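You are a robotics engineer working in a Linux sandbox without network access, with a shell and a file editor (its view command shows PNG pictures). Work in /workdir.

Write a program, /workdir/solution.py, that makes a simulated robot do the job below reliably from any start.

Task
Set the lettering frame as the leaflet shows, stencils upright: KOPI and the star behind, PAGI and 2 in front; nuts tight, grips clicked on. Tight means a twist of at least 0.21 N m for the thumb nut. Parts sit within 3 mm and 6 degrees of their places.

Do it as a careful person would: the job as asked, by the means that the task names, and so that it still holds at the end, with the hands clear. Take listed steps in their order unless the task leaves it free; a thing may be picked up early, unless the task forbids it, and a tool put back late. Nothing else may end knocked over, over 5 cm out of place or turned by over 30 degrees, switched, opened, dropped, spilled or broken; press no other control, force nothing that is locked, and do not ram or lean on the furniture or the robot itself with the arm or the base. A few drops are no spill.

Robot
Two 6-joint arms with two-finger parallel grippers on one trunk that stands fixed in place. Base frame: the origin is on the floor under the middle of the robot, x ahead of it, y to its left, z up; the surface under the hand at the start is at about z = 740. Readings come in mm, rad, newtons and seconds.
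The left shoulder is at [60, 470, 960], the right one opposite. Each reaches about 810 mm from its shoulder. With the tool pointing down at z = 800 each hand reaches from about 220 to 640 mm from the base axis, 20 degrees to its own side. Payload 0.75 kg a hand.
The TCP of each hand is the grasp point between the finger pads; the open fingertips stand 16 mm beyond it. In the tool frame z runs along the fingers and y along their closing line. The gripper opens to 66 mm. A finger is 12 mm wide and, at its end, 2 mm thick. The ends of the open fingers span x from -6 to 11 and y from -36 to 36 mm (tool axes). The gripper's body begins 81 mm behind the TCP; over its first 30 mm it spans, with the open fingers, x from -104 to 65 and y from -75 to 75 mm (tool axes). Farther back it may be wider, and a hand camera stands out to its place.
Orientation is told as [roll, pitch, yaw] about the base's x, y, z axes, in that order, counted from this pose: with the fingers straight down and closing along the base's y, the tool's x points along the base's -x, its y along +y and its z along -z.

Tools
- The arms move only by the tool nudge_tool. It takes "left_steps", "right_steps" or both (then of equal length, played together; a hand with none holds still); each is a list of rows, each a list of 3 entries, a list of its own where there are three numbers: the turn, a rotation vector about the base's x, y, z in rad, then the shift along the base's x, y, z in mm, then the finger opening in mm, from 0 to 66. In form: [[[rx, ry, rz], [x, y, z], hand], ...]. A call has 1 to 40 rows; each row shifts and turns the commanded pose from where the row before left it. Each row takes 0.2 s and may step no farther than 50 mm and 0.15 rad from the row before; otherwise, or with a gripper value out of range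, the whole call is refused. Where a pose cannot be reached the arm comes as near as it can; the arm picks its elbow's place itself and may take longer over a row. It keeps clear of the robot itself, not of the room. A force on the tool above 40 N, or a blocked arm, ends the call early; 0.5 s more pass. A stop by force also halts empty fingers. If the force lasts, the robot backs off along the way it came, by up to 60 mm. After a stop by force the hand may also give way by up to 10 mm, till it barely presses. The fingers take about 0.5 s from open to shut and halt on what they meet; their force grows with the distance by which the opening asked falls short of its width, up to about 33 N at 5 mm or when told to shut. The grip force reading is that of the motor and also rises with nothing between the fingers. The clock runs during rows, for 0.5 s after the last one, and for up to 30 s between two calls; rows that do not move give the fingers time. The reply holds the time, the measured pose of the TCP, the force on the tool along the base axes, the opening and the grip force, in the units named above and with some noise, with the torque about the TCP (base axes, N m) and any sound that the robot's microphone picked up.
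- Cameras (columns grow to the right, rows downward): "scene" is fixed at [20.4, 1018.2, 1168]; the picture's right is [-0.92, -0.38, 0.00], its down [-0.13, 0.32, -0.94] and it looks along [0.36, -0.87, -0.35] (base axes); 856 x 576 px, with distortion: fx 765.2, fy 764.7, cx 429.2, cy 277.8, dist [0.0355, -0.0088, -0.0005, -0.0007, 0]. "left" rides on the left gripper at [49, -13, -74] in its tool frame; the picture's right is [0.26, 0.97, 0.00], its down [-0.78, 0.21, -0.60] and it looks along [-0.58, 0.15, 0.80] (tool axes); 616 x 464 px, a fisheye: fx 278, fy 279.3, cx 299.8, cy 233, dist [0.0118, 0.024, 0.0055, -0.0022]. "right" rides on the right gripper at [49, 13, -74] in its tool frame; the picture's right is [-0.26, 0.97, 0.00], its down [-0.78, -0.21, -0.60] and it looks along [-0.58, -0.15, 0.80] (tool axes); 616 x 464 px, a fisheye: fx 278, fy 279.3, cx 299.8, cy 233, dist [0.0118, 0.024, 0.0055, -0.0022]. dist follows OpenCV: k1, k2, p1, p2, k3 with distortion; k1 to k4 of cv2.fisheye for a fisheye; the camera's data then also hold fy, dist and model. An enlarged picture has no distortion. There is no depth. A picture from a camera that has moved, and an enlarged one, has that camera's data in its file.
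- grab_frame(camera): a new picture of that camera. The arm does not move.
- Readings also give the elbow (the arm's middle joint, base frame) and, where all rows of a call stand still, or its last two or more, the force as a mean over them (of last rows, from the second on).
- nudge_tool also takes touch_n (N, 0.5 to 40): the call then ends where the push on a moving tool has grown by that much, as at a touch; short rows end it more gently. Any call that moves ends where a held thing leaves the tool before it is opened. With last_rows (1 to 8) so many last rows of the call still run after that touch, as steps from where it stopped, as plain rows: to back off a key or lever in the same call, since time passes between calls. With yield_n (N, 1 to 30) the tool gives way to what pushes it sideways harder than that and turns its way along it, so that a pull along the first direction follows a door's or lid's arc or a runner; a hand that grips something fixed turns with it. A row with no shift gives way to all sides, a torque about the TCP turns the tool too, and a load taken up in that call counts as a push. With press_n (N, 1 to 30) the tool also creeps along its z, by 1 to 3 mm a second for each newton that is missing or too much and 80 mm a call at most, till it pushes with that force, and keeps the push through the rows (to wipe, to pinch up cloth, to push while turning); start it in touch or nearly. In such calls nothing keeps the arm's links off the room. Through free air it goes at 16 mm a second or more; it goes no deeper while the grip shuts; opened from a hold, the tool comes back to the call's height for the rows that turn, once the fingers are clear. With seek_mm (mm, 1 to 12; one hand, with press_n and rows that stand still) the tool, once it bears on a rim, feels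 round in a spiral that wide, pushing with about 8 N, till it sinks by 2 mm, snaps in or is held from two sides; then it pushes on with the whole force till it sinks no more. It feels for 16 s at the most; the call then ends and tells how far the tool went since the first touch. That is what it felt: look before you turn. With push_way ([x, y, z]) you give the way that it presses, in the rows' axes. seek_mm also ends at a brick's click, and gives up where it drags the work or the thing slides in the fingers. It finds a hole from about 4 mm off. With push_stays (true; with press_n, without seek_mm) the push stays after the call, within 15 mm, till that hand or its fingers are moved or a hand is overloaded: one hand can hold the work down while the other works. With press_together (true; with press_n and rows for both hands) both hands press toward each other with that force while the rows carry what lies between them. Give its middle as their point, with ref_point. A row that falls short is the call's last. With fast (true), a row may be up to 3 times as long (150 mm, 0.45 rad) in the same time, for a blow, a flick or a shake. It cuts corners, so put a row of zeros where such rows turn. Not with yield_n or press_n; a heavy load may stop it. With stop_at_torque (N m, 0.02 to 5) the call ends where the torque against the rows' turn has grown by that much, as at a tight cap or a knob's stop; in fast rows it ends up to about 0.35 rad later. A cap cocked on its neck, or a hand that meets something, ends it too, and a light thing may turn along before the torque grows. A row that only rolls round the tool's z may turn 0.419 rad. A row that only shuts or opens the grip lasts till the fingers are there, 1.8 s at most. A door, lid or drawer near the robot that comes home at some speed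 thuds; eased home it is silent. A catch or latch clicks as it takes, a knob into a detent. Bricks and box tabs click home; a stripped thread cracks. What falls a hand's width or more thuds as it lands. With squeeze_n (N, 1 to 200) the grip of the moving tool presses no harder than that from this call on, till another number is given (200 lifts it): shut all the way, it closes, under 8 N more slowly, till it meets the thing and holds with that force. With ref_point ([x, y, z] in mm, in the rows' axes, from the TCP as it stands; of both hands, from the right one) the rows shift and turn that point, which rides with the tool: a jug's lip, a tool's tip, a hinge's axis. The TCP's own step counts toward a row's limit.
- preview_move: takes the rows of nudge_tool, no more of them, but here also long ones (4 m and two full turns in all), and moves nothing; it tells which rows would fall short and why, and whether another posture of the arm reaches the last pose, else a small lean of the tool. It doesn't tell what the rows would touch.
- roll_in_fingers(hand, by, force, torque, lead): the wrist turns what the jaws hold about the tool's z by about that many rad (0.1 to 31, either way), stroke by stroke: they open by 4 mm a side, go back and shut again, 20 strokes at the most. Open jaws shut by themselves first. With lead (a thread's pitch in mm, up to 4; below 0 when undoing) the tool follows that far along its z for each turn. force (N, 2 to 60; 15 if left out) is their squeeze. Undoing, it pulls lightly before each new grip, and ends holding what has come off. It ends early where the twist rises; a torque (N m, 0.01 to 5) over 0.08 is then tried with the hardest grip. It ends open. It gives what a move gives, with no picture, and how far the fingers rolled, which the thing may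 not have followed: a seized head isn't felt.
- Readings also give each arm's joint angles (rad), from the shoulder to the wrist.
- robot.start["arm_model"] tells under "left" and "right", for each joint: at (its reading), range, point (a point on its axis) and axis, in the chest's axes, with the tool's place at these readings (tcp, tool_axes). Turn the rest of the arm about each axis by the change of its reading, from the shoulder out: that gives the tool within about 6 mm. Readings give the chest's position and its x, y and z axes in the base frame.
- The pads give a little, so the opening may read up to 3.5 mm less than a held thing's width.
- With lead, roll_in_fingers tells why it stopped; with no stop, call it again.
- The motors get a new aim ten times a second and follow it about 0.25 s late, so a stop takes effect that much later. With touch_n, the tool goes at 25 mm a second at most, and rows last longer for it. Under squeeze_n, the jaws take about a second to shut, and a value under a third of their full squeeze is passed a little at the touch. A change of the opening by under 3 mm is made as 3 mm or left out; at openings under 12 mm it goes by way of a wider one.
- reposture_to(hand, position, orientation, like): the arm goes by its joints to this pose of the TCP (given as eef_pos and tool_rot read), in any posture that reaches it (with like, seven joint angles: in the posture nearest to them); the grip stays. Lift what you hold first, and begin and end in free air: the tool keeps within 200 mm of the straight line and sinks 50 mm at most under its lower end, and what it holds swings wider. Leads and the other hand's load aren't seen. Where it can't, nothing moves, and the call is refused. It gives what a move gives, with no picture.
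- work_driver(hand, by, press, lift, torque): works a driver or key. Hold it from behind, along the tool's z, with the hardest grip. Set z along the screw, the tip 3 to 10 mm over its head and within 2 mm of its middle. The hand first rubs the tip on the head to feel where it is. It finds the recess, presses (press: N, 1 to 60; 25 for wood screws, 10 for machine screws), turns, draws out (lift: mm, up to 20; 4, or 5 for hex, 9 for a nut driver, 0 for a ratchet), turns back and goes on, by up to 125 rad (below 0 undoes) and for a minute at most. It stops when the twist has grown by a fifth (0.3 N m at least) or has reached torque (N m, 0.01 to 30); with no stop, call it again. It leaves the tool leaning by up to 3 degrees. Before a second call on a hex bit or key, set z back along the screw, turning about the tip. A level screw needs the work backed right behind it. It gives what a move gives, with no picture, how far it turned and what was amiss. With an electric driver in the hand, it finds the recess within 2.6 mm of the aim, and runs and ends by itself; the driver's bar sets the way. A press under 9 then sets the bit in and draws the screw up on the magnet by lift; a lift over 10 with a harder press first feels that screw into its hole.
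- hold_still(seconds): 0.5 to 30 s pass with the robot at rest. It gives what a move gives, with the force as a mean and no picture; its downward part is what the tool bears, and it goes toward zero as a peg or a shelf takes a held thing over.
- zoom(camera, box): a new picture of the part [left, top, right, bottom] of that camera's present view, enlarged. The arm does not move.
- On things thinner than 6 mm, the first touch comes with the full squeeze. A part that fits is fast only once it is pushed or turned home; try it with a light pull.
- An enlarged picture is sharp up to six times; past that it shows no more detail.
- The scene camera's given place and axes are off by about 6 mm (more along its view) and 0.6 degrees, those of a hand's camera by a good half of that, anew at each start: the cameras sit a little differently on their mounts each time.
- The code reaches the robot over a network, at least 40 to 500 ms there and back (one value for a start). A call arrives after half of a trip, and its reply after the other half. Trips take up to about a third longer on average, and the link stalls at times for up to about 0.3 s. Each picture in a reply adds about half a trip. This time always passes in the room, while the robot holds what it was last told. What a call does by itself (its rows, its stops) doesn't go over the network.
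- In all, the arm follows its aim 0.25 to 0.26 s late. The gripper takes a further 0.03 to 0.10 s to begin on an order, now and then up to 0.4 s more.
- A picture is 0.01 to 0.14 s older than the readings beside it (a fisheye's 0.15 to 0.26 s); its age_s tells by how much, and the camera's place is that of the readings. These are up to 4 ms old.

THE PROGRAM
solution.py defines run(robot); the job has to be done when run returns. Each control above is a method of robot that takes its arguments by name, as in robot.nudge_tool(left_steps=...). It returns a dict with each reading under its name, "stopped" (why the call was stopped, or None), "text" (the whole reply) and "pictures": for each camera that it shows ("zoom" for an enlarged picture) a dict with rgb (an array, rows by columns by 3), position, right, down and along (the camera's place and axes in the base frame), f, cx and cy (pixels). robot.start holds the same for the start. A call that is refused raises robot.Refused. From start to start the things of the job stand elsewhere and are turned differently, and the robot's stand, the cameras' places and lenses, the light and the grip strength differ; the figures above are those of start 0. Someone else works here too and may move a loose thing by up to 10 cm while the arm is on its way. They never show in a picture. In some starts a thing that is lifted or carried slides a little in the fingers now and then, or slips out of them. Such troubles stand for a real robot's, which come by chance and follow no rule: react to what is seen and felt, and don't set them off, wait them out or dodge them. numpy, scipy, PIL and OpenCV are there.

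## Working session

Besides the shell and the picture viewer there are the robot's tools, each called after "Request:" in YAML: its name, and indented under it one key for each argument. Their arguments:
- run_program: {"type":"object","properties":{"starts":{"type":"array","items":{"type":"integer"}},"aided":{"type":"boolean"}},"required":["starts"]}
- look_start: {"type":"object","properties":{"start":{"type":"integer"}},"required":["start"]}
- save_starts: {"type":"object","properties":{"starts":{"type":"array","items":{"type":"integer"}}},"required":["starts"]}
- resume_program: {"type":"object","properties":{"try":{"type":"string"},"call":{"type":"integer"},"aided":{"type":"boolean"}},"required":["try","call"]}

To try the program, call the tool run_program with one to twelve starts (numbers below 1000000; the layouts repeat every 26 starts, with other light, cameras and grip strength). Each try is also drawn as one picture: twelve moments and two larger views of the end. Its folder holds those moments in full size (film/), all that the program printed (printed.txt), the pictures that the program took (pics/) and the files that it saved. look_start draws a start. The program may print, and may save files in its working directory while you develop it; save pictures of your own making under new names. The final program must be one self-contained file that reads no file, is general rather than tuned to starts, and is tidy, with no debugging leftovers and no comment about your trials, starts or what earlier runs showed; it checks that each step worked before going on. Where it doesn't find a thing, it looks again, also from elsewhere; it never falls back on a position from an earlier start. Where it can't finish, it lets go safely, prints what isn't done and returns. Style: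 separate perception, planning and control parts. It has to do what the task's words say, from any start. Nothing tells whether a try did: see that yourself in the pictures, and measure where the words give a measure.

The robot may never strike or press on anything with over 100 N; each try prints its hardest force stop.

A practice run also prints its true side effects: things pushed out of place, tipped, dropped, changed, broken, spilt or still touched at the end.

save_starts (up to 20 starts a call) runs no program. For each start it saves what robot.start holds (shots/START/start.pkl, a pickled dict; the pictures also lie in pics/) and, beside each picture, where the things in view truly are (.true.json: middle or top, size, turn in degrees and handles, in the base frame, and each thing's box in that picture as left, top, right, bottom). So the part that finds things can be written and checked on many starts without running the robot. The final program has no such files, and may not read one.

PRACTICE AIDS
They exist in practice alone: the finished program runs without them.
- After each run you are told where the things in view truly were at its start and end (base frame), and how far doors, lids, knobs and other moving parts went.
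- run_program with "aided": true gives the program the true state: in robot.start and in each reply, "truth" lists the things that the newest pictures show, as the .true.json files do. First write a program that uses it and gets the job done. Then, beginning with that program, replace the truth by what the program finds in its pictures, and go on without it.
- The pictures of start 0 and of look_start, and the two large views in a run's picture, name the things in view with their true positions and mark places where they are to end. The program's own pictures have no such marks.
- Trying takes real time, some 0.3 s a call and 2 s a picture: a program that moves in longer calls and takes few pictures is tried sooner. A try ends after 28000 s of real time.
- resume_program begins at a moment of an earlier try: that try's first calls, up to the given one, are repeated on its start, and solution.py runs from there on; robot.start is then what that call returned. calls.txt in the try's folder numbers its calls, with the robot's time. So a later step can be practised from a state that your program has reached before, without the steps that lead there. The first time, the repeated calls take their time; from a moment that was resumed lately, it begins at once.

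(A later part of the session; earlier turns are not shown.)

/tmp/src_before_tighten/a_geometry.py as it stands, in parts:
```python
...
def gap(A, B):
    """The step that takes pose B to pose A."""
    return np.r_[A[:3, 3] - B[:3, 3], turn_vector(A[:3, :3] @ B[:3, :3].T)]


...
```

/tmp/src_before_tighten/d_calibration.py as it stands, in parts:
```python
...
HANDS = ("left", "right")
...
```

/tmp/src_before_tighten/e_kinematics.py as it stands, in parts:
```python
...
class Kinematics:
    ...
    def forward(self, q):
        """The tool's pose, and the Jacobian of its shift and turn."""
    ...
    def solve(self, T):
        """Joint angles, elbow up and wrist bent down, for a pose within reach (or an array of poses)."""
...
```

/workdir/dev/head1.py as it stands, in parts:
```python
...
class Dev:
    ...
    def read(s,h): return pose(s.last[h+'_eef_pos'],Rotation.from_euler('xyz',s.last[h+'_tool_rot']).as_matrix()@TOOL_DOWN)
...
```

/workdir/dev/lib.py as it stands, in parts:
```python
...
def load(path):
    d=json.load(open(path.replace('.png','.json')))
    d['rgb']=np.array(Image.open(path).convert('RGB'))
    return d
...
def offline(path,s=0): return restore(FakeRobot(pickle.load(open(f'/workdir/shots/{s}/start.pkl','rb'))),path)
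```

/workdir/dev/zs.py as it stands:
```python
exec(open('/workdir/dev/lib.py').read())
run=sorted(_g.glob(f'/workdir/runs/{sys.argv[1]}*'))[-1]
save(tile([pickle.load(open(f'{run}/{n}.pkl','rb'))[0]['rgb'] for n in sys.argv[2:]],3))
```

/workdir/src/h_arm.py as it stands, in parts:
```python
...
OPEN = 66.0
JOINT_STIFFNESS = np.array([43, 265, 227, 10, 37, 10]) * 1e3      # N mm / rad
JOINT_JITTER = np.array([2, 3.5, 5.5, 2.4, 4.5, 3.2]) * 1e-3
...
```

```bash
cd /workdir && cat runs/029_start2/said.txt | grep -v "^\[\]" | cut -c1-210
```

```text
pick grip left 27.5 [52 -5 15] seen 0.53 [-0.3 -1.1 -0. ] t 1784.9
  miss [ 0.5 -0.3 -0.2] opening 26.6 shift [ 1.  -0.6  0.2]
  [1] left NOT PLACED 0.54 53 1 [-0.   0.1 -0.1] [ 0.  0. -0.]
  grip 0.58 [ 0.   0.1 -0.3] [-0.  -1.4 -0.4] view 1 False 0.54 53 [-0.   0.1 -0.1]
  place [-121   -1    0] hover miss [ 0.1 -0.1 -0.5] end miss [-0.2  1.1  1.7] [-2.8  2.6 17.5]
  lies 0.64 [-4.8 -0.4  0.8]
pick grip left 27.5 [-121   54    0] seen 0.73 [0.7 1.3 0.1] t 1805.3
  miss [ 0.3  0.2 -0.5] opening 26.6 shift [-0.8  0.6  0.5]
place [ -1 -30   0]
CHECKPOINT knob t 1809.8
  grip 0.68 [ 1.3  0.1 -2.2] [-0.1  2.1  0. ] view 4 True 0.78 98
  post 0.0 [0. 0. 0.]
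  tap [0.  5.5] [0.  6.2 9.7] [2.4 5.8 1.8] [ 2.6 -0.2 16.4]
  tap [0. 0.] [-0.9  0.5 12. ] [ 0.2  1.  -4.6] [-2.8  0.4  2. ]
in [0.1 1.1 7.4] [-0. -0.  0.] lag [  4.1  -1.2 -12.1] F [-2.8  0.4  2. ] M [ 9. 13. -2.] 26.6
give [  1.1   4.8 -11.    1.2  -0.6  -0.5]
f4 [0.2 1.9 3.6] [ 0. -0. -0.] lag [  7.7   1.2 -10.2] F [-7.8  1.5  2.2] M [ 0. 13.  2.] 26.6
f8 [0.8 1.8 3. ] [ 0. -1. -1.] lag [  6.6   4.  -14.7] F [-0.7 -1.8 11.2] M [-2. 32.  2.] 26.6
f12 [0.9 1.6 2.9] [ 1. -1. -1.] lag [  6.2   7.3 -19.7] F [-3.2 -1.2 16.2] M [-5. 41.  3.] 26.6
f16 [0.7 1.6 2. ] [ 1. -1. -1.] lag [  4.7  10.6 -24.4] F [-0.8 -2.  21.8] M [-16.  43.   9.] 26.6
['heard: snap']
f20 [0.8 1.8 1.1] [ 1. -1. -1.] lag [  5.2  12.6 -27.9] F [-7.6 -1.2 24.9] M [-15.  19.   7.] 26.6
f24 [ 1.4  1.7 -0.5] [ 2. -2. -2.] lag [  5.8  14.5 -30.3] F [-10.4  -2.4  27.8] M [-16.  44.   8.] 26.6
f28 [ 2.1  1.8 -2.4] [ 2. -2. -2.] lag [  5.6  16.5 -32.8] F [-11.7  -0.9  31.6] M [-12.  46.   4.] 26.6
f32 [ 3.9  2.  -9.2] [ 3. -2. -2.] lag [  3.8  18.5 -30.7] F [-6.6 -2.  27.5] M [-16.  31.   1.] 26.4
more [ 4.2  2.2 -9.6] [ 3. -3. -3.] lag [  4.   20.3 -34.8] F [-6.3 -3.3 34. ] M [-20.  30.   9.] 26.4
pull0 [ 3.9  2.1 -9.6] [ 3. -3. -3.] lag [  3.4   3.3 -12.2] F [ 1.3 -0.4  9. ] M [-29. -36.  11.] 26.4
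pull-3 [ 3.6  2.1 -9.4] [ 3. -2. -2.] lag [ 6.6 -0.1  0.1] F [ 4.3 -1.5 -5.7] M [ 18. -37.  -9.] 26.4
pull-6 [ 2.7  1.7 -8.7] [ 3. -2. -2.] lag [11.9 -3.  10.6] F [ -1.9   0.7 -12.7] M [ 35. -43.  -7.] 26.4
seen 0.6163224229833021 [ 0.4 -0.2 -0.  -0.1  0.4 -0.3] 6
pick grip left 27.5 [118 -30  15] seen 0.03 [0. 0. 0.] t 1851.4
TROUBLE grip the part is not where it was t 1851.4
  found [('grip', [279, -11, 764], 91)] of ['grip']
pick grip right 27.5 [-72   1   0] seen 0.63 [0.3 1.3 0. ] t 1875.0
  miss [-0.6  0.5 -0.8] opening 26.4 shift [-0.8 -0.3 -0.5]
  [11] right NOT PLACED 0.58 28 1 [-0.2 -0.   0.1] [0.  0.1 0.1]
  grip 0.55 [-1.3 -0.2 -0.6] [-0.   0.8  0.2] view 11 False 0.58 28 [-0.2 -0.   0.1]
  place [120  -6   0] hover miss [-0.7 -0.6 -1.1] end miss [ 0.5 -1.7 -1.4] [-2.  -3.4  7.9]
  lies 0.71 [-0.1 -1.8  1.5]
pick grip right 27.5 [121  54   0] seen 0.66 [ 0.9 -1.4 -0.1] t 1893.4
  miss [-0.6 -0.9 -0. ] opening 26.6 shift [-0.1 -0.3  0. ]
place [179 -30   0]
  grip 0.68 [ 1.6  0.2 -1.1] [0.4 0.6 0.2] view 14 True 0.89 153
  post 0.0 [0. 0. 0.]
  tap [-0.1 -5.5] [ 0.2 -5.1  9.5] [ 3.8 -3.6  1.7] [-6.2 -7.4 12. ]
  tap [0. 0.] [-1.8 -0.3  9.4] [-1.3  0.7  1.8] [-4.  -4.3 12.6]
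  tap [ 0.5 -0.2] [-0.5 -1.4 13.6] [ 0.7 -0.4 -5.6] [0.3 0.9 2. ]
in [ 0.6 -0.4  6.4] [ 0. -0. -0.] lag [ 1.3  0.7 -4.4] F [0.3 0.9 2. ] M [-6.  0. -9.] 26.6
give [-14.6  -5.  -23.1  -0.1   4.5  -2.1]
f4 [ 0.4 -0.6  4.9] [ 1.  1. -1.] lag [-2.4 -0.1 -7.6] F [ 1.4 -2.   2.7] M [ 24. -33.  12.] 26.6
f8 [-1.5 -0.8  2.9] [ 1.  2. -1.] lag [ -8.5  -2.6 -16.8] F [ 5.8  4.9 10.2] M [  3. -40.  12.] 26.6
f12 [-2.3 -0.8  2.3] [ 2.  2. -2.] lag [-14.   -4.1 -25.5] F [ 8.   7.5 13.6] M [-12. -42.   8.] 26.6
f16 [-3.2 -0.8  1.4] [ 3.  3. -3.] lag [-19.3  -5.8 -34.1] F [ 8.2  3.5 17.5] M [-25. -42.   3.] 26.6
['heard: snap']
f20 [-3.2 -0.3  0.1] [ 3.  4. -3.] lag [-25.4  -8.2 -42.1] F [11.3  9.3 22.3] M [-37. -49.  20.] 26.6
f24 [-3.9  0.1 -0.6] [ 4.  5. -4.] lag [-30.9 -10.2 -50.9] F [13.1  9.9 27.1] M [-29. -53.  17.] 26.8
f28 [-5.1  0.4 -1.2] [ 5.  7. -5.] lag [-35.9 -12.2 -59.7] F [10.9  5.5 27.5] M [-31. -48.  16.] 27.1
  stopped: stopped in row 13 (right hand): the force on the tool passed its limit at 63 N (the readings are from after the stop); the commanded pose is now the measured one
f32 [-24.2  -5.  -22.6] [ 3. 10. -6.] lag [ 1.2  1.1 -1.8] F [-2.7 -5.3  1.5] M [10. -4.  1.] 0.0
['stops so far: 1, the hardest at 63 N', 'stopped in row 13 (right hand): the force on the tool passed its limit at 63 N (the readings are from after the stop); the commanded pose is now the measured one']
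more [-24.1  -3.8 -23.8] [ 5. 11. -6.] lag [-29.6 -11.3 -56.1] F [ 0.2 -4.  38.2] M [-44. -37.   9.] 0.0
['stops so far: 1, the hardest at 63 N']
pull0 [-23.6  -2.5 -23. ] [ 5. 11. -6.] lag [ 1.   0.6 -2.5] F [-2.3 -2.9  4.1] M [-16.   4.  -6.] 0.0
['stops so far: 1, the hardest at 63 N']
pull-3 [-20.6   1.7 -17.3] [ 5. 10. -5.] lag [ 6.7  2.7 17.7] F [-2.  -0.7 -5.9] M [15. -3.  0.] 0.0
['stops so far: 1, the hardest at 63 N']
pull-6 [-19.2   1.7 -16.4] [ 5.  9. -5.] lag [10.4  3.3 23.8] F [-0.5  3.3 -9.1] M [-3. 16. -9.] 0.0
['stops so far: 1, the hardest at 63 N']
seen 0.6077938484336278 [ 0.1  0.4 -0.3 -1.2  0.9  0.9] 16
```

```bash
cd /workdir && cat > dev/stiff3.py <<'EOF'
exec(open('/workdir/dev/lib.py').read())
j=offline('/workdir/runs/028_start2/tight.ckpt',2)
A=pickle.load(open('runs/029_start2/log.pkl','rb'))['A']
for side in HANDS:
    ch=j.arms[side].chain
    L=[a for a in A if a['side']==side]
    k=max(range(len(L)),key=lambda i:L[i]['force'][2] if L[i]['opening']>20 else 0)
    for a in L[k-8:k+2]:
        q=ch.solve(a['reading']);J=ch.forward(q)[1]
        dq=np.linalg.solve(J,gap(a['aim'],a['reading'])-np.r_[a['state'][:3],a['reading'][:3,:3]@a['state'][3:6]])
        print(side,a['force'].round(),'dq',(dq*1e3).round(),'tau',(-J.T@np.r_[a['force'],a['moment']*1e3]/1e3).round(1))
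EOF
python3 dev/stiff3.py; python3 dev/zs.py 029 in1 in0
```

```text
left [-8.  2.  2.] dq [  0.  -6. -14.  -4.  -3.   3.] tau [-0.5 -0.4 -2.3 -0.1 -1.7 -0. ]
left [-1. -2. 11.] dq [ -2.   2. -10. -11.  -7.   9.] tau [-0.8  4.4  1.5 -0.7 -1.4 -0. ]
left [-3. -1. 16.] dq [ -7.   8.  -3. -16. -17.   8.] tau [-0.9  6.1  1.5 -0.8 -2.4  0. ]
left [-1. -2. 22.] dq [-12.  16.   3. -19. -21.   5.] tau [-0.8  8.9  3.2 -1.1 -2.4  0. ]
left [-8. -1. 25.] dq [-17.  24.   1. -20. -25.   6.] tau [-1.5  9.3  1.8 -1.2 -3.7  0. ]
left [-10.  -2.  28.] dq [-21.  30.   1. -20. -28.   5.] tau [-2.4 10.   1.3 -1.7 -4.6  0. ]
left [-12.  -1.  32.] dq [-24.  31.   6. -24. -36.   4.] tau [-2.  11.3  1.4 -1.4 -5.2  0. ]
left [-7. -2. 28.] dq [-27.  24.  15. -23. -32.   3.] tau [-1.7 10.6  2.5 -1.3 -3.8  0.1]
left [-6. -3. 34.] dq [-29.  31.  16. -28. -39.   2.] tau [-2.1 13.5  3.8 -1.6 -4.2  0. ]
left [ 1. -0.  9.] dq [-3. -7.  1. -2. -1.  4.] tau [ 0.1  4.5  2.4 -0.3 -0.1  0. ]
right [-4. -8.  1.] dq [  0.  -7. -11.  -3.  -5.  -3.] tau [ 0.8 -0.4 -2.1 -0.1 -1.5  0. ]
right [0. 1. 2.] dq [ 1. -5.  3. -1. -6.  1.] tau [-0.1  1.3  0.9  0.1  0.2 -0.1]
right [ 1. -2.  3.] dq [ 4. -0. -0. 10.  9. -4.] tau [1.3 1.8 1.  0.6 0.1 0. ]
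right [ 6.  5. 10.] dq [ 8.  7. 14. 21.  8.  2.] tau [0.6 7.4 5.8 1.5 1.8 0.1]
right [ 8.  8. 14.] dq [11. 17. 20. 34. 12. -4.] tau [0.7 9.8 7.8 1.9 2.4 0.1]
right [ 8.  4. 18.] dq [16. 29. 22. 41. 21. -3.] tau [ 2.3 11.5  8.   2.4  1.7  0.1]
right [11.  9. 22.] dq [21. 32. 41. 47. 16. 13.] tau [ 1.4 15.3 11.5  2.9  3.2  0.3]
right [13. 10. 27.] dq [26. 44. 47. 50. 24.  9.] tau [ 2.  18.5 13.7  3.2  3.8  0.3]
right [11.  6. 28.] dq [31. 55. 52. 47. 30. 10.] tau [ 2.7 17.9 12.3  3.   2.9  0.3]
right [-3. -5.  2.] dq [17. 47. 43. 37. -6.  3.] tau [ 0.7 -0.1 -1.4  0.  -1.  -0. ]
```

View /workdir/dev/a.png

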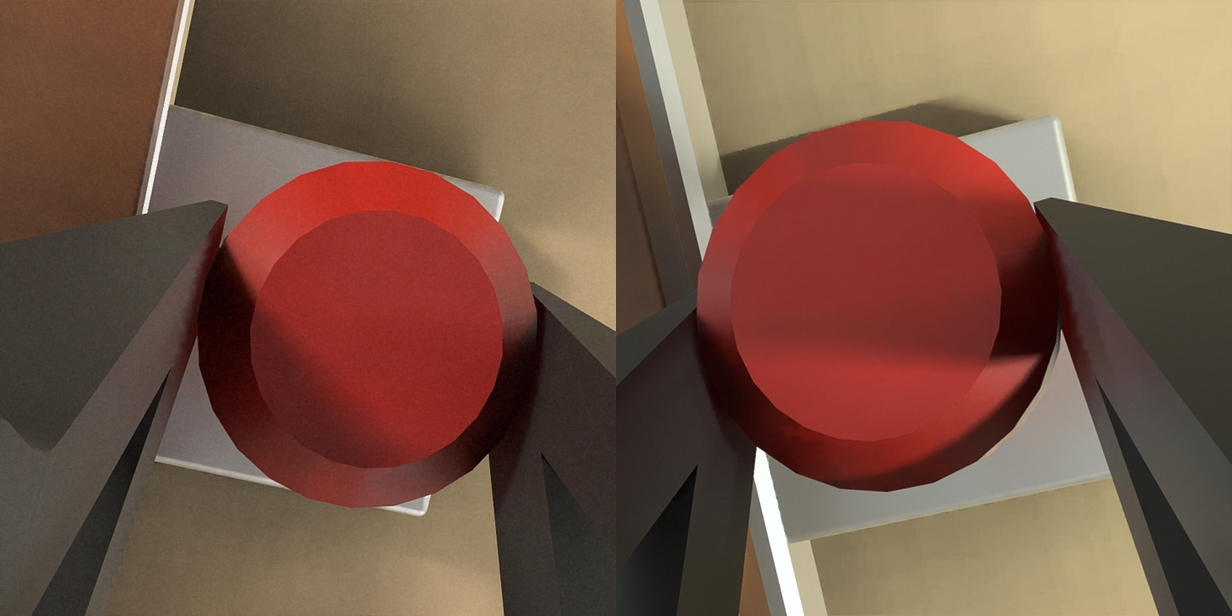

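```bash
cd /workdir && sed -i 's/np.array(\[43, 265, 227, 10, 37, 10\])/np.array([75, 265, 235, 58, 125, 9])/' src/h_arm.py && cat src/d_find.py
```

```text
# =====================================================================================
# Perception: finding things
# =====================================================================================

def level_grid(xs, ys, z, cell):
    """Points on a level; rows run along x, columns along y."""
    x, y = np.meshgrid(*(np.arange(first, last + 1e-6 * cell, cell) for first, last in (xs, ys)), indexing="ij")
    return np.dstack([x, y, np.full(x.shape, float(z))])


def seen_at(view, points, bodies=()):
    """How the picture looks at these points, and which of them it shows."""
    shown = view.visible(points.reshape(-1, 3), bodies).reshape(points.shape[:-1])
    return view.sample(view.looks, view.project(points)), shown


def detail(values, shown, reach):
    """The values less their local mean; zero where nothing is shown."""
    weight = shown.astype(np.float32)
    mean = cv2.GaussianBlur(values * weight[..., None], (0, 0), reach)
    return (values - mean / (cv2.GaussianBlur(weight, (0, 0), reach)[..., None] + 1e-3)) * weight[..., None]


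def best_places(scores, count, apart):
    """Indices of the highest peaks; the last two axes are places."""
    scores, found = scores.copy(), []
    for _ in range(count):
        index = np.unravel_index(scores.argmax(), scores.shape)
        found.append((scores[index], index))
        i, j = index[-2:]
        scores[..., max(i - apart, 0):i + apart + 1, max(j - apart, 0):j + apart + 1] = -np.inf
    return found


def flat_guesses(views, shape, level, xs, ys, yaws, count, contrast=0.5, cell=3.0):
    """Poses (x, y, yaw) at which a flat shape, seen from above on the board, best matches the pictures' hues."""
    grid = level_grid(xs, ys, level, cell)
    total, weight = np.zeros(grid.shape[:2] + (2,), np.float32), np.zeros(grid.shape[:2], np.float32)
    for view in views:
        looks, shown = seen_at(view, grid)
        total += np.clip(detail(looks[..., 1:], shown, 30 / cell), -contrast, contrast)
        weight += shown
    hues = total / np.maximum(weight, 1)[..., None]
    half = cell * np.ceil(shape.radius / cell + 3)
    patch = level_grid((-half, half), (-half, half), 0, cell)
    scores = []
    for yaw in yaws:
        eye = Z * 1e4
        paint = cast([Body(shape, flat_pose(0, 0, 0, yaw))], eye, unit(patch.reshape(-1, 3) - eye))[1]
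        model = LOOKS[np.where(paint == UNKNOWN, BOARD, paint), 1:].reshape(patch.shape[:2] + (2,))
        near = ndimage.binary_dilation((paint != UNKNOWN).reshape(patch.shape[:2]), iterations=int(15 / cell))
        model = np.clip(detail(model.astype(np.float32), near, 30 / cell), -0.5, 0.5)
        scores.append(sum(cv2.filter2D(hues[..., k], -1, model[..., k], borderType=cv2.BORDER_CONSTANT)
                          for k in range(2)) / (model ** 2).sum())
    return [np.r_[grid[i, j, :2], yaws[k]] for _, (k, i, j) in best_places(np.array(scores), count, int(30 / cell))]


def colour_cast(view, scene):
    """How the light and the camera shift the looks in this view, judged by the board."""
    points = apply(scene.bench.T, level_grid(BOARD_X, BOARD_Y, 0, 12)).reshape(-1, 3)
    looks, shown = seen_at(view, points, scene.bodies)
    weights = 1 / np.linalg.norm(points[shown] - view.at, axis=1) ** 2
    if shown.sum() < 20:
        return np.zeros(3)
    return np.quantile(looks[shown], 0.5, axis=0, weights=weights, method="inverted_cdf") - LOOKS[BOARD]


def ramp(values, low, high):
    return np.clip((values - low) / (high - low), 0, 1)


def closed(image, radius):
    """The image with its dark spots up to this radius filled in."""
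    disc = cv2.getStructuringElement(cv2.MORPH_ELLIPSE, (2 * int(radius) + 1,) * 2)
    return cv2.morphologyEx(image.astype(np.float32), cv2.MORPH_CLOSE, disc)


def telltale(shape, looks, shown, cell):
    """For looks on a level grid: how surely each shows the colour that marks this kind of part."""
    light, red_blue, red_green = np.moveaxis(looks, -1, 0)
    if shape is KNOB:
        return ramp(red_green, 0.42, 0.7)
    if shape is STENCIL:
        return ramp(-red_blue, 0.35, 0.6)
    around = closed(np.where(shown, light, 0), 26 / cell)
    return ramp(around - light, 0.15, 0.45) * ramp(np.abs(red_blue), 0.25, 0.12) * ramp(np.abs(red_green), 0.11, 0.05)


def hint_map(shape, views, scene, heights, cell=3.0):
    """Points just over the known surfaces, and how much the views tell of an unknown part at each."""
    grid = apply(scene.bench.T, level_grid((TABLE_EDGE - 25, BOARD_X[1] + 15), np.multiply(BOARD_Y, 1.04), 0, cell))
    ground = heights(grid.reshape(-1, 3)).reshape(grid.shape[:2])
    grid[..., 2] = np.maximum(ground + {STENCIL: 3.3, NUT: 10, KNOB: 14}[shape], BOARD_Z)
    total, weight = np.zeros(grid.shape[:2]), np.full(grid.shape[:2], 0.15)
    for view in views:
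        rays = unit(grid - view.at).reshape(-1, 3)
        depth, paint, owner = cast(scene.bodies + view.hand, view.at, rays)
        pixels = view.project(grid)
        explained = (paint == FINGER) | (paint == RED) | (paint == BLACK) | (paint == BLUE)
        shown = view.inside(pixels) & ~ndimage.binary_dilation(explained.reshape(grid.shape[:2]), iterations=2)
        worth = shown * (rays[:, 2] ** 2).reshape(shown.shape) * ramp(np.linalg.norm(grid - view.at, axis=-1), 520, 250)
        total += worth * telltale(shape, view.sample(view.looks, pixels) - colour_cast(view, scene), shown, cell)
        weight += worth
    return grid, total / weight


def axis_turns(rings, spins):
    """Rotations that tip z by each ring's angle toward so many headings, after each spin about z."""
    return [turn(Z * 2 * np.pi * k / count) @ turn(Y * tip * DEG) @ turn(Z * spin * DEG)
            for tip, count in rings for k in range(count) for spin in spins]


# The ways in which a part may lie, the usual ones first.
POSTURES = {
    STENCIL: [axis_turns([(0, 1)], range(0, 180, 15)),
              axis_turns([(20, 6), (180, 1)], range(0, 180, 22)) + axis_turns([(90, 16)], (0, 90))],
    NUT: [axis_turns([(0, 1), (180, 1)], (0, 15, 30)),
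          axis_turns([(22, 8), (50, 12), (130, 12), (158, 8)], (0, 22.5)) + axis_turns([(90, 16)], (0,))],
    KNOB: [axis_turns([(0, 1), (180, 1), (55, 12), (83, 16), (110, 12)], (0,))],
    PLATE: [axis_turns([(0, 1)], (0,))]}


def nearest_views(views, point, scene, count):
    """The views that show the surroundings of a point best; newer ones count for more."""
    ring = point + 16 * np.array([X, Y, -X, -Y, Z, 2 * X, 2 * Y, -2 * X, -2 * Y])
    worth = [view.visible(ring, scene.fixtures, 12).mean() ** 2 / norm(point - view.at) for view in views]
    order = np.argsort(worth)[::-1][:count]
    return [views[k] for k in order if worth[k] > 0.25 * worth[order[0]] and worth[k] > 0]


def lowest_gap(shape, T, heights):
    """How far a part at this pose floats over what is under it."""
    points = apply(T, PART_SKINS[shape])
    return float(np.sort(points[:, 2] - heights(points))[1])


def refit(body, views, scene, information, reaches=(7, 4, 2.5), behind=UNKNOWN):
    """Fits a body to the views; returns the fit's merit from 0 to 1."""
    outlines, _ = fit([(view, body) for view in views], [body], [body.T], information, scene.bodies, reaches,
                      limit=250, behind=behind)
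    body.outlines = outlines #DEV
    magnification = max(view.focal[0] / norm(view.at - apply(body.T, body.shape.middle)) for view in views)
    return merit_of(outlines, 1.8 if body.shape is PLATE else np.clip(0.47 * magnification, 0.9, 2.5))


def rim_centre(seed, views, cell=1.5):
    """The middle of the pale rim of a stencil near the seed, at the seed's level."""
    grid = level_grid((-66, 66), (-66, 66), 0, cell)
    ridges, weight = 0, 0.3
    for view in views:
        looks, shown = seen_at(view, seed + grid)
        pale = looks[..., 0] - np.abs(looks[..., 1] - np.median(looks[..., 1]) + 0.3)
        ridges, weight = ridges + shown * ramp(pale + closed(-pale, 5 / cell), 0.05, 0.3), weight + shown
    scores = 0
    for yaw in np.arange(0, 180, 10) * DEG:
        outside = (np.abs(grid[20:-20, 20:-20] @ turn(Z * yaw))[..., :2] - (23.75, 17.75)).max(-1)
        ring = (np.abs(outside) < 2.5).astype(np.float32)
        scores = np.maximum(scores, cv2.filter2D((ridges / weight).astype(np.float32), -1, ring / ring.sum()))
    scores *= np.linalg.norm(grid, axis=-1) < 32
    return seed + grid[np.unravel_index(scores.argmax(), scores.shape)]


def search_pose(shape, seed, views, scene, heights):
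    """The likeliest pose of a part near the seed, and its merit from 0 to 1."""
    shifts = level_grid((-10, 10), (-10, 10), 0, 2.5).reshape(-1, 3)
    levels = np.unique(np.quantile(heights(seed + shifts * shape.radius / 12), (0.25, 0.85), method="nearest").round())
    seeds = [rim_centre(np.r_[seed[:2], level + 16], views) if shape is STENCIL else seed for level in levels]
    best, merit = None, 0
    for group, rotations in enumerate(POSTURES[shape]):
        trials = []
        for rotation, (level, seed) in itertools.product(rotations, zip(levels, seeds)):
            body = Body(shape, pose((*seed[:2], level - (shape.corners @ rotation[2]).min()), rotation))
            outlines = [o for o in (Outline(view, body, scene.bodies, 50) for view in views) if len(o)]
            if outlines:
                scores = sum(edge_scores([o], o.view.project(apply(body.T, o.local) + shifts[:, None]), 3) * len(o)
                             for o in outlines) / (sum(map(len, outlines)) + 10)
                trials.append((scores.max(), moved(body.T, shifts[scores.argmax()])))
        for _, T in sorted(trials, key=lambda trial: -trial[0])[:12 if group or shape is KNOB else 4]:
            body = Body(shape, T)
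            worth = refit(body, views, scene, spread(6, 20 * DEG), (6, 5, 4, 2.5))
            worth -= min(0.05 * max(abs(lowest_gap(shape, body.T, heights)) - 1.5, 0), 0.25)
            if worth > merit:
                best, merit = body, worth
            if merit > 0.8:
                break
        if merit > 0.72:
            break
    return best, merit


def find_parts(shape, count, views, scene, heights, cell=3.0):
    """Adds to the scene up to so many parts of this shape that the views show and the scene lacks."""
    grid, hints = hint_map(shape, views, scene, heights, cell)
    hints = cv2.GaussianBlur(hints, (0, 0), (10 if shape is STENCIL else 7) / cell)
    found = []
    for _ in range(count + 6):
        seed = grid[np.unravel_index(hints.argmax(), hints.shape)]
        if len(found) == count or hints.max() < (0.03 if shape is STENCIL else 0.25):
            break
        near = nearest_views(views, seed, scene, 4)
        body, merit = search_pose(shape, seed, near, scene, heights)
        LOGF.append((shape,seed,hints.max(),merit,body,near)) #DEV
        hints[np.linalg.norm((grid - seed)[..., :2], axis=-1) < 16] = 0
        if merit > 0.55 and all(norm(body.at - part.at) > 0.8 * shape.radius for part in scene.parts):
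            found.append(body)
            scene.parts.append(body)
            hints[np.linalg.norm((grid - body.at)[..., :2], axis=-1) < 1.1 * shape.radius] = 0
    return found
LOGF=[] #DEV


def find_plate(views, scene, heights):
    """Adds the clamp plate to the scene if the views show it lying about flat, on the board or on the frame."""
    corners = apply(scene.bench.T, BENCH.solids[0].corners)
    xs, ys = np.c_[corners.min(0) - 60, corners.max(0) + 60][:2]
    shifts = level_grid((-12, 12), (-30, 30), 0, 2.0).reshape(-1, 3)
    best, most = [], 0.45
    for level in (13, PLATE_Z + 2, STUD_TOP + 3):
        for x, y, yaw in flat_guesses(views, PLATE, BOARD_Z + level + 4, xs, ys, np.arange(0, 180, 5) * DEG, 2, 0.08):
            plate = Body(PLATE, flat_pose(x, y, BOARD_Z + level, yaw))
            near = nearest_views(views, plate.at, scene, 5)
            for _ in range(2):
                outlines = [o for o in (Outline(view, plate, scene.bodies, 150) for view in near) if len(o)]
                if sum(map(len, outlines)) > 100:
                    scores = sum(edge_scores([o], o.view.project(apply(plate.T, o.local + shifts[:, None])), 3) * len(o)
                                 for o in outlines)
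                    plate.T = plate.T @ pose(shifts[scores.argmax()])
                    merit = refit(plate, near, scene, spread((8, 8, 4), 3 * DEG), (9, 6, 4, 2.5))
                    LOGF.append((PLATE,merit,copy.copy(plate))) #DEV
                    if merit > most and lowest_gap(PLATE, plate.T, heights) > -5:
                        best, most = [copy.copy(plate)], merit
        if best:
            break
    scene.parts += best
    return best


def floor_picture(body, views):
    """A stencil's floor as the views show it: 1 in the sign, 0 beside it; and how well each cell was seen."""
    points = apply(body.T, level_grid((18, -18), (13.5, -13.5), -5, -1.5))
    total, weight = 0, np.full(points.shape[:2], 1e-6)
    for view in views:
        shown = ndimage.binary_erosion(view.visible(points.reshape(-1, 3), [Body(STENCIL_WALLS, body.T)])
                                       .reshape(weight.shape), border_value=1)
        if shown.sum() > 60:
            red = view.sample(view.colour, view.project(points))[..., 0]
            bright = np.maximum(ndimage.maximum_filter(red * shown, 5), 0.6 * np.quantile(red[shown], 0.92))
            worth = shown * (150 / norm(view.at - body.at)) ** 4 * (unit(view.at - body.at) @ body.T[:3, 2]) ** 2
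            total, weight = total + worth * ramp(red / bright, 0.35, 0.85), weight + worth
    return total / weight, np.minimum(weight / 0.03, 1)


def sign_misfits(body, views):
    """How badly each of the signs fits a stencil, as its axes stand and turned half round."""
    picture, weight = floor_picture(body, views)
    nudges = list(itertools.product((-1, 0, 1), repeat=2))
    return np.array([[min((weight * (picture - np.roll(GLYPHS[sign][::way, ::way], nudge, (0, 1))) ** 2).sum()
                          for nudge in nudges) for way in (1, -1)] for sign in SIGNS])


def name_stencils(stencils, names, views, scene):
    """Gives each stencil one of the names, and turns its axes so that x points to the top of its sign."""
    misfits = np.array([sign_misfits(s, nearest_views(views, s.at, scene, 4)) for s in stencils])
    misfits = misfits[:, [SIGNS.index(name) for name in names]]
    for row, column in zip(*linear_sum_assignment(misfits.min(2))):
        stencil = stencils[row]
        stencil.name = names[column]
        if abs(yaw_of(stencil.T)) > np.pi / 2 if stencil.name in "IO" else misfits[row, column].argmin():
            stencil.T = stencil.T @ flat_pose(0, 0, 0, np.pi)
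```

```bash
cd /workdir && ls -la . src dev && wc -l src/*.py && cat dev/mk.sh dev/tail.py
```

```text
.:
total 160
drwxr-xr-x  8 agent agent   4096 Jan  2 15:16 .
drwxr-xr-x 22 root  root    4096 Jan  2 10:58 ..
drwxr-xr-x  3 agent agent   4096 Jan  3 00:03 dev
drwxr-xr-x  2 agent agent   4096 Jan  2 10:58 pics
drwxr-xr-x 45 agent agent   4096 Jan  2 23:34 runs
drwxr-xr-x 28 agent agent   4096 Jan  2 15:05 shots
-rw-r--r--  1 agent agent 129358 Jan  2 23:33 solution.py
drwxr-xr-x  2 agent agent   4096 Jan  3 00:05 src
drwxr-xr-x  3 agent agent   4096 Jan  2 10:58 start0

dev:
total 126484
drwxr-xr-x 3 agent agent      4096 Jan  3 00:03 .
drwxr-xr-x 8 agent agent      4096 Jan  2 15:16 ..
-rw-r--r-- 1 agent agent    875977 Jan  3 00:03 a.png
-rw-r--r-- 1 agent agent       672 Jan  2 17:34 al.py
-rw-r--r-- 1 agent agent   2414173 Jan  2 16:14 b.png
-rw-r--r-- 1 agent agent      3290 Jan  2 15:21 bundle.py
-rw-r--r-- 1 agent agent      3654 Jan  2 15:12 cam.py
-rw-r--r-- 1 agent agent 125166279 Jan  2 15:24 errs.pkl
-rw-r--r-- 1 agent agent      1697 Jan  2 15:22 errs.py
-rw-r--r-- 1 agent agent       994 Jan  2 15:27 exp1.py
-rw-r--r-- 1 agent agent       386 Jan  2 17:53 exp10.py
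-rw-r--r-- 1 agent agent       726 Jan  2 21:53 exp11.py
-rw-r--r-- 1 agent agent      2471 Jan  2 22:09 exp12.py
-rw-r--r-- 1 agent agent      1239 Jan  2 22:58 exp13.py
-rw-r--r-- 1 agent agent      1448 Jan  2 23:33 exp14.py
-rw-r--r-- 1 agent agent       582 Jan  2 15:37 exp2.py
-rw-r--r-- 1 agent agent       186 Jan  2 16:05 exp3.py
-rw-r--r-- 1 agent agent       190 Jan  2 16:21 exp4.py
-rw-r--r-- 1 agent agent       999 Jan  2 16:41 exp5.py
-rw-r--r-- 1 agent agent       212 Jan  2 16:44 exp6.py
-rw-r--r-- 1 agent agent      1452 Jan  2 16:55 exp7.py
-rw-r--r-- 1 agent agent      1217 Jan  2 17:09 exp8.py
-rw-r--r-- 1 agent agent       249 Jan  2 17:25 exp9.py
-rw-r--r-- 1 agent agent       567 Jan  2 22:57 far.py
-rw-r--r-- 1 agent agent       836 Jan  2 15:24 fing.py
-rw-r--r-- 1 agent agent      3226 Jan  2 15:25 fingfit.py
-rw-r--r-- 1 agent agent     38512 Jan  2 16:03 glyphs.pkl
-rw-r--r-- 1 agent agent      1509 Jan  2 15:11 head0.py
-rw-r--r-- 1 agent agent      1131 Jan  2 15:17 head1.py
-rw-r--r-- 1 agent agent      1724 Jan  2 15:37 head2.py
-rw-r--r-- 1 agent agent      2309 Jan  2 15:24 kinfit.py
-rw-r--r-- 1 agent agent       719 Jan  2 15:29 lag.py
-rw-r--r-- 1 agent agent       593 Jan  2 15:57 lag2.py
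-rw-r--r-- 1 agent agent      1482 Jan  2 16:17 lag3.py
-rw-r--r-- 1 agent agent    736914 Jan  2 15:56 letters.pkl
-rw-r--r-- 1 agent agent      5360 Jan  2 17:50 lib.py
-rw-r--r-- 1 agent agent       104 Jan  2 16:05 mk.sh
-rw-r--r-- 1 agent agent       718 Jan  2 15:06 mont.py
-rw-r--r-- 1 agent agent      1129 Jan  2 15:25 mounts.pkl
drwxr-xr-x 3 agent agent      4096 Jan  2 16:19 old
-rw-r--r-- 1 agent agent      3091 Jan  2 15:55 parts_009_start28.pkl
-rw-r--r-- 1 agent agent      3091 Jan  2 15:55 parts_009_start30.pkl
-rw-r--r-- 1 agent agent      3091 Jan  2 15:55 parts_009_start36.pkl
-rw-r--r-- 1 agent agent      3091 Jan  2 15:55 parts_009_start39.pkl
-rw-r--r-- 1 agent agent      3091 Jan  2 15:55 parts_009_start45.pkl
-rw-r--r-- 1 agent agent      3091 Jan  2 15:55 parts_009_start46.pkl
-rw-r--r-- 1 agent agent      3091 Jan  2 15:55 parts_009_start47.pkl
-rw-r--r-- 1 agent agent      3091 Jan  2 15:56 parts_009_start50.pkl
-rw-r--r-- 1 agent agent       409 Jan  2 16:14 show.py
-rw-r--r-- 1 agent agent      1135 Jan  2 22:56 stiff.py
-rw-r--r-- 1 agent agent       530 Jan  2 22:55 stiff2.py
-rw-r--r-- 1 agent agent       631 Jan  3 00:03 stiff3.py
-rw-r--r-- 1 agent agent       498 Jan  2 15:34 t1.py
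-rw-r--r-- 1 agent agent      1452 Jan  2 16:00 t10.py
-rw-r--r-- 1 agent agent       749 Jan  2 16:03 t11.py
-rw-r--r-- 1 agent agent      2602 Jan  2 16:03 t12.py
-rw-r--r-- 1 agent agent       800 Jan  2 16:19 t13.py
-rw-r--r-- 1 agent agent       573 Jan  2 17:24 t14.py
-rw-r--r-- 1 agent agent      1161 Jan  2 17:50 t15.py
-rw-r--r-- 1 agent agent      1063 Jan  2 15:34 t2.py
-rw-r--r-- 1 agent agent       399 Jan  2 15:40 t3.py
-rw-r--r-- 1 agent agent      1562 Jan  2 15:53 t4.py
-rw-r--r-- 1 agent agent       621 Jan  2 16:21 t4b.py
-rw-r--r-- 1 agent agent      1190 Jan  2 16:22 t4c.py
-rw-r--r-- 1 agent agent       449 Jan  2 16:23 t4d.py
-rw-r--r-- 1 agent agent      1064 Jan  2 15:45 t5.py
-rw-r--r-- 1 agent agent      1244 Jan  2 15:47 t6.py
-rw-r--r-- 1 agent agent       684 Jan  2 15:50 t7.py
-rw-r--r-- 1 agent agent      1187 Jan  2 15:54 t8.py
-rw-r--r-- 1 agent agent      1367 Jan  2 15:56 t9.py
-rw-r--r-- 1 agent agent      1667 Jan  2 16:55 tail.py
-rw-r--r-- 1 agent agent       187 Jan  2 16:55 zs.py

src:
total 164
drwxr-xr-x 2 agent agent  4096 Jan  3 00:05 .
drwxr-xr-x 8 agent agent  4096 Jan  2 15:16 ..
-rw-r--r-- 1 agent agent  7418 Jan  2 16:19 a_geometry.py
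-rw-r--r-- 1 agent agent 11911 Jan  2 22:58 b_models.py
-rw-r--r-- 1 agent agent 12797 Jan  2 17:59 c_track.py
-rw-r--r-- 1 agent agent  5675 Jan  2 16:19 d_calibration.py
-rw-r--r-- 1 agent agent 14667 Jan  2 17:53 d_find.py
-rw-r--r-- 1 agent agent  7894 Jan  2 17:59 d_sight.py
-rw-r--r-- 1 agent agent  5136 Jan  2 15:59 e_kinematics.py
-rw-r--r-- 1 agent agent  7530 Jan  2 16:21 f_room.py
-rw-r--r-- 1 agent agent 11197 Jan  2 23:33 g_plan.py
-rw-r--r-- 1 agent agent  8816 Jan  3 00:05 h_arm.py
-rw-r--r-- 1 agent agent  8522 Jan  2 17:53 i_work.py
-rw-r--r-- 1 agent agent  6229 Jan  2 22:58 i_work2.py
-rw-r--r-- 1 agent agent 12909 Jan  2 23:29 i_work3.py
-rw-r--r-- 1 agent agent  4724 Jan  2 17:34 j_job.py
-rw-r--r-- 1 agent agent   818 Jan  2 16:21 z_dev.py
   204 src/a_geometry.py
   178 src/b_models.py
   249 src/c_track.py
   121 src/d_calibration.py
   271 src/d_find.py
   153 src/d_sight.py
    96 src/e_kinematics.py
   152 src/f_room.py
   205 src/g_plan.py
   193 src/h_arm.py
   175 src/i_work.py
   129 src/i_work2.py
   231 src/i_work3.py
    99 src/j_job.py
     7 src/z_dev.py
  2463 total
cd /workdir; cat src/*.py dev/tail.py $1 > solution.py; python3 -c "exec(open(\"solution.py\").read())"
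import pickle,traceback,sys,io,os
def _named():
    G=globals();D={k:v for k,v in G.items() if isinstance(v,Shape) or isinstance(v,type) and v.__module__==Job.__module__}
    return D
def checkpoint(j,name):
    D={id(v):k for k,v in _named().items()}
    j.calibration.loosen_frame(1e-3,1e-5)
    for b in j.scene.bodies+[a.load for a in j.arms.values() if a.load]: b.__dict__.pop('outlines',None)
    class P(pickle.Pickler):
        def persistent_id(s,o):
            if o is j.link: return 'link'
            return D.get(id(o))
    P(open(name+'.ckpt','wb')).dump(j);say('CHECKPOINT',name,'t',j.link.readings['time'])
def restore(robot,path):
    D=_named();D['link']=Link(robot)
    class U(pickle.Unpickler):
        def persistent_load(s,k): return D[k]
    return U(open(path,'rb')).load()
def dump():
    pickle.dump(dict(A=ALOG,V=VLOG),open('log.pkl','wb'));open('said.txt','w').write('\n'.join(SAID)+'\n')
RESUME=None
def run(robot):
    j=restore(robot,RESUME) if RESUME else Job(robot)
    try: main(j)
    except Exception as e:
        say(traceback.format_exc()[-1200:]);print('FAILED',repr(e))
    dump()
def st(j,arm,tag,ref):
    g=gap(arm.tool@inverse(arm.grip),ref);say(tag,g[:3],(g[3:]/DEG).round(),'lag',gap(arm.aim,arm.reading)[:3],'F',arm.force,'M',arm.moment.round(2)*100,arm.opening)
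def zoomat(j,arm,p,r,name):
    v=j.picture(arm);c=v.project(p);b=[int(c[0]-r),int(c[1]-r),int(c[0]+r),int(c[1]+r)]
    z=j.link.robot.zoom(camera=arm.side,box=b)['pictures']['zoom'];pickle.dump((z,v.T,v.told,j.scene.frame.T),open(name+'.pkl','wb'))
def brief(r): return [l for l in r['text'].split('\n') if not l.startswith(('left_','right_','chest'))]
```

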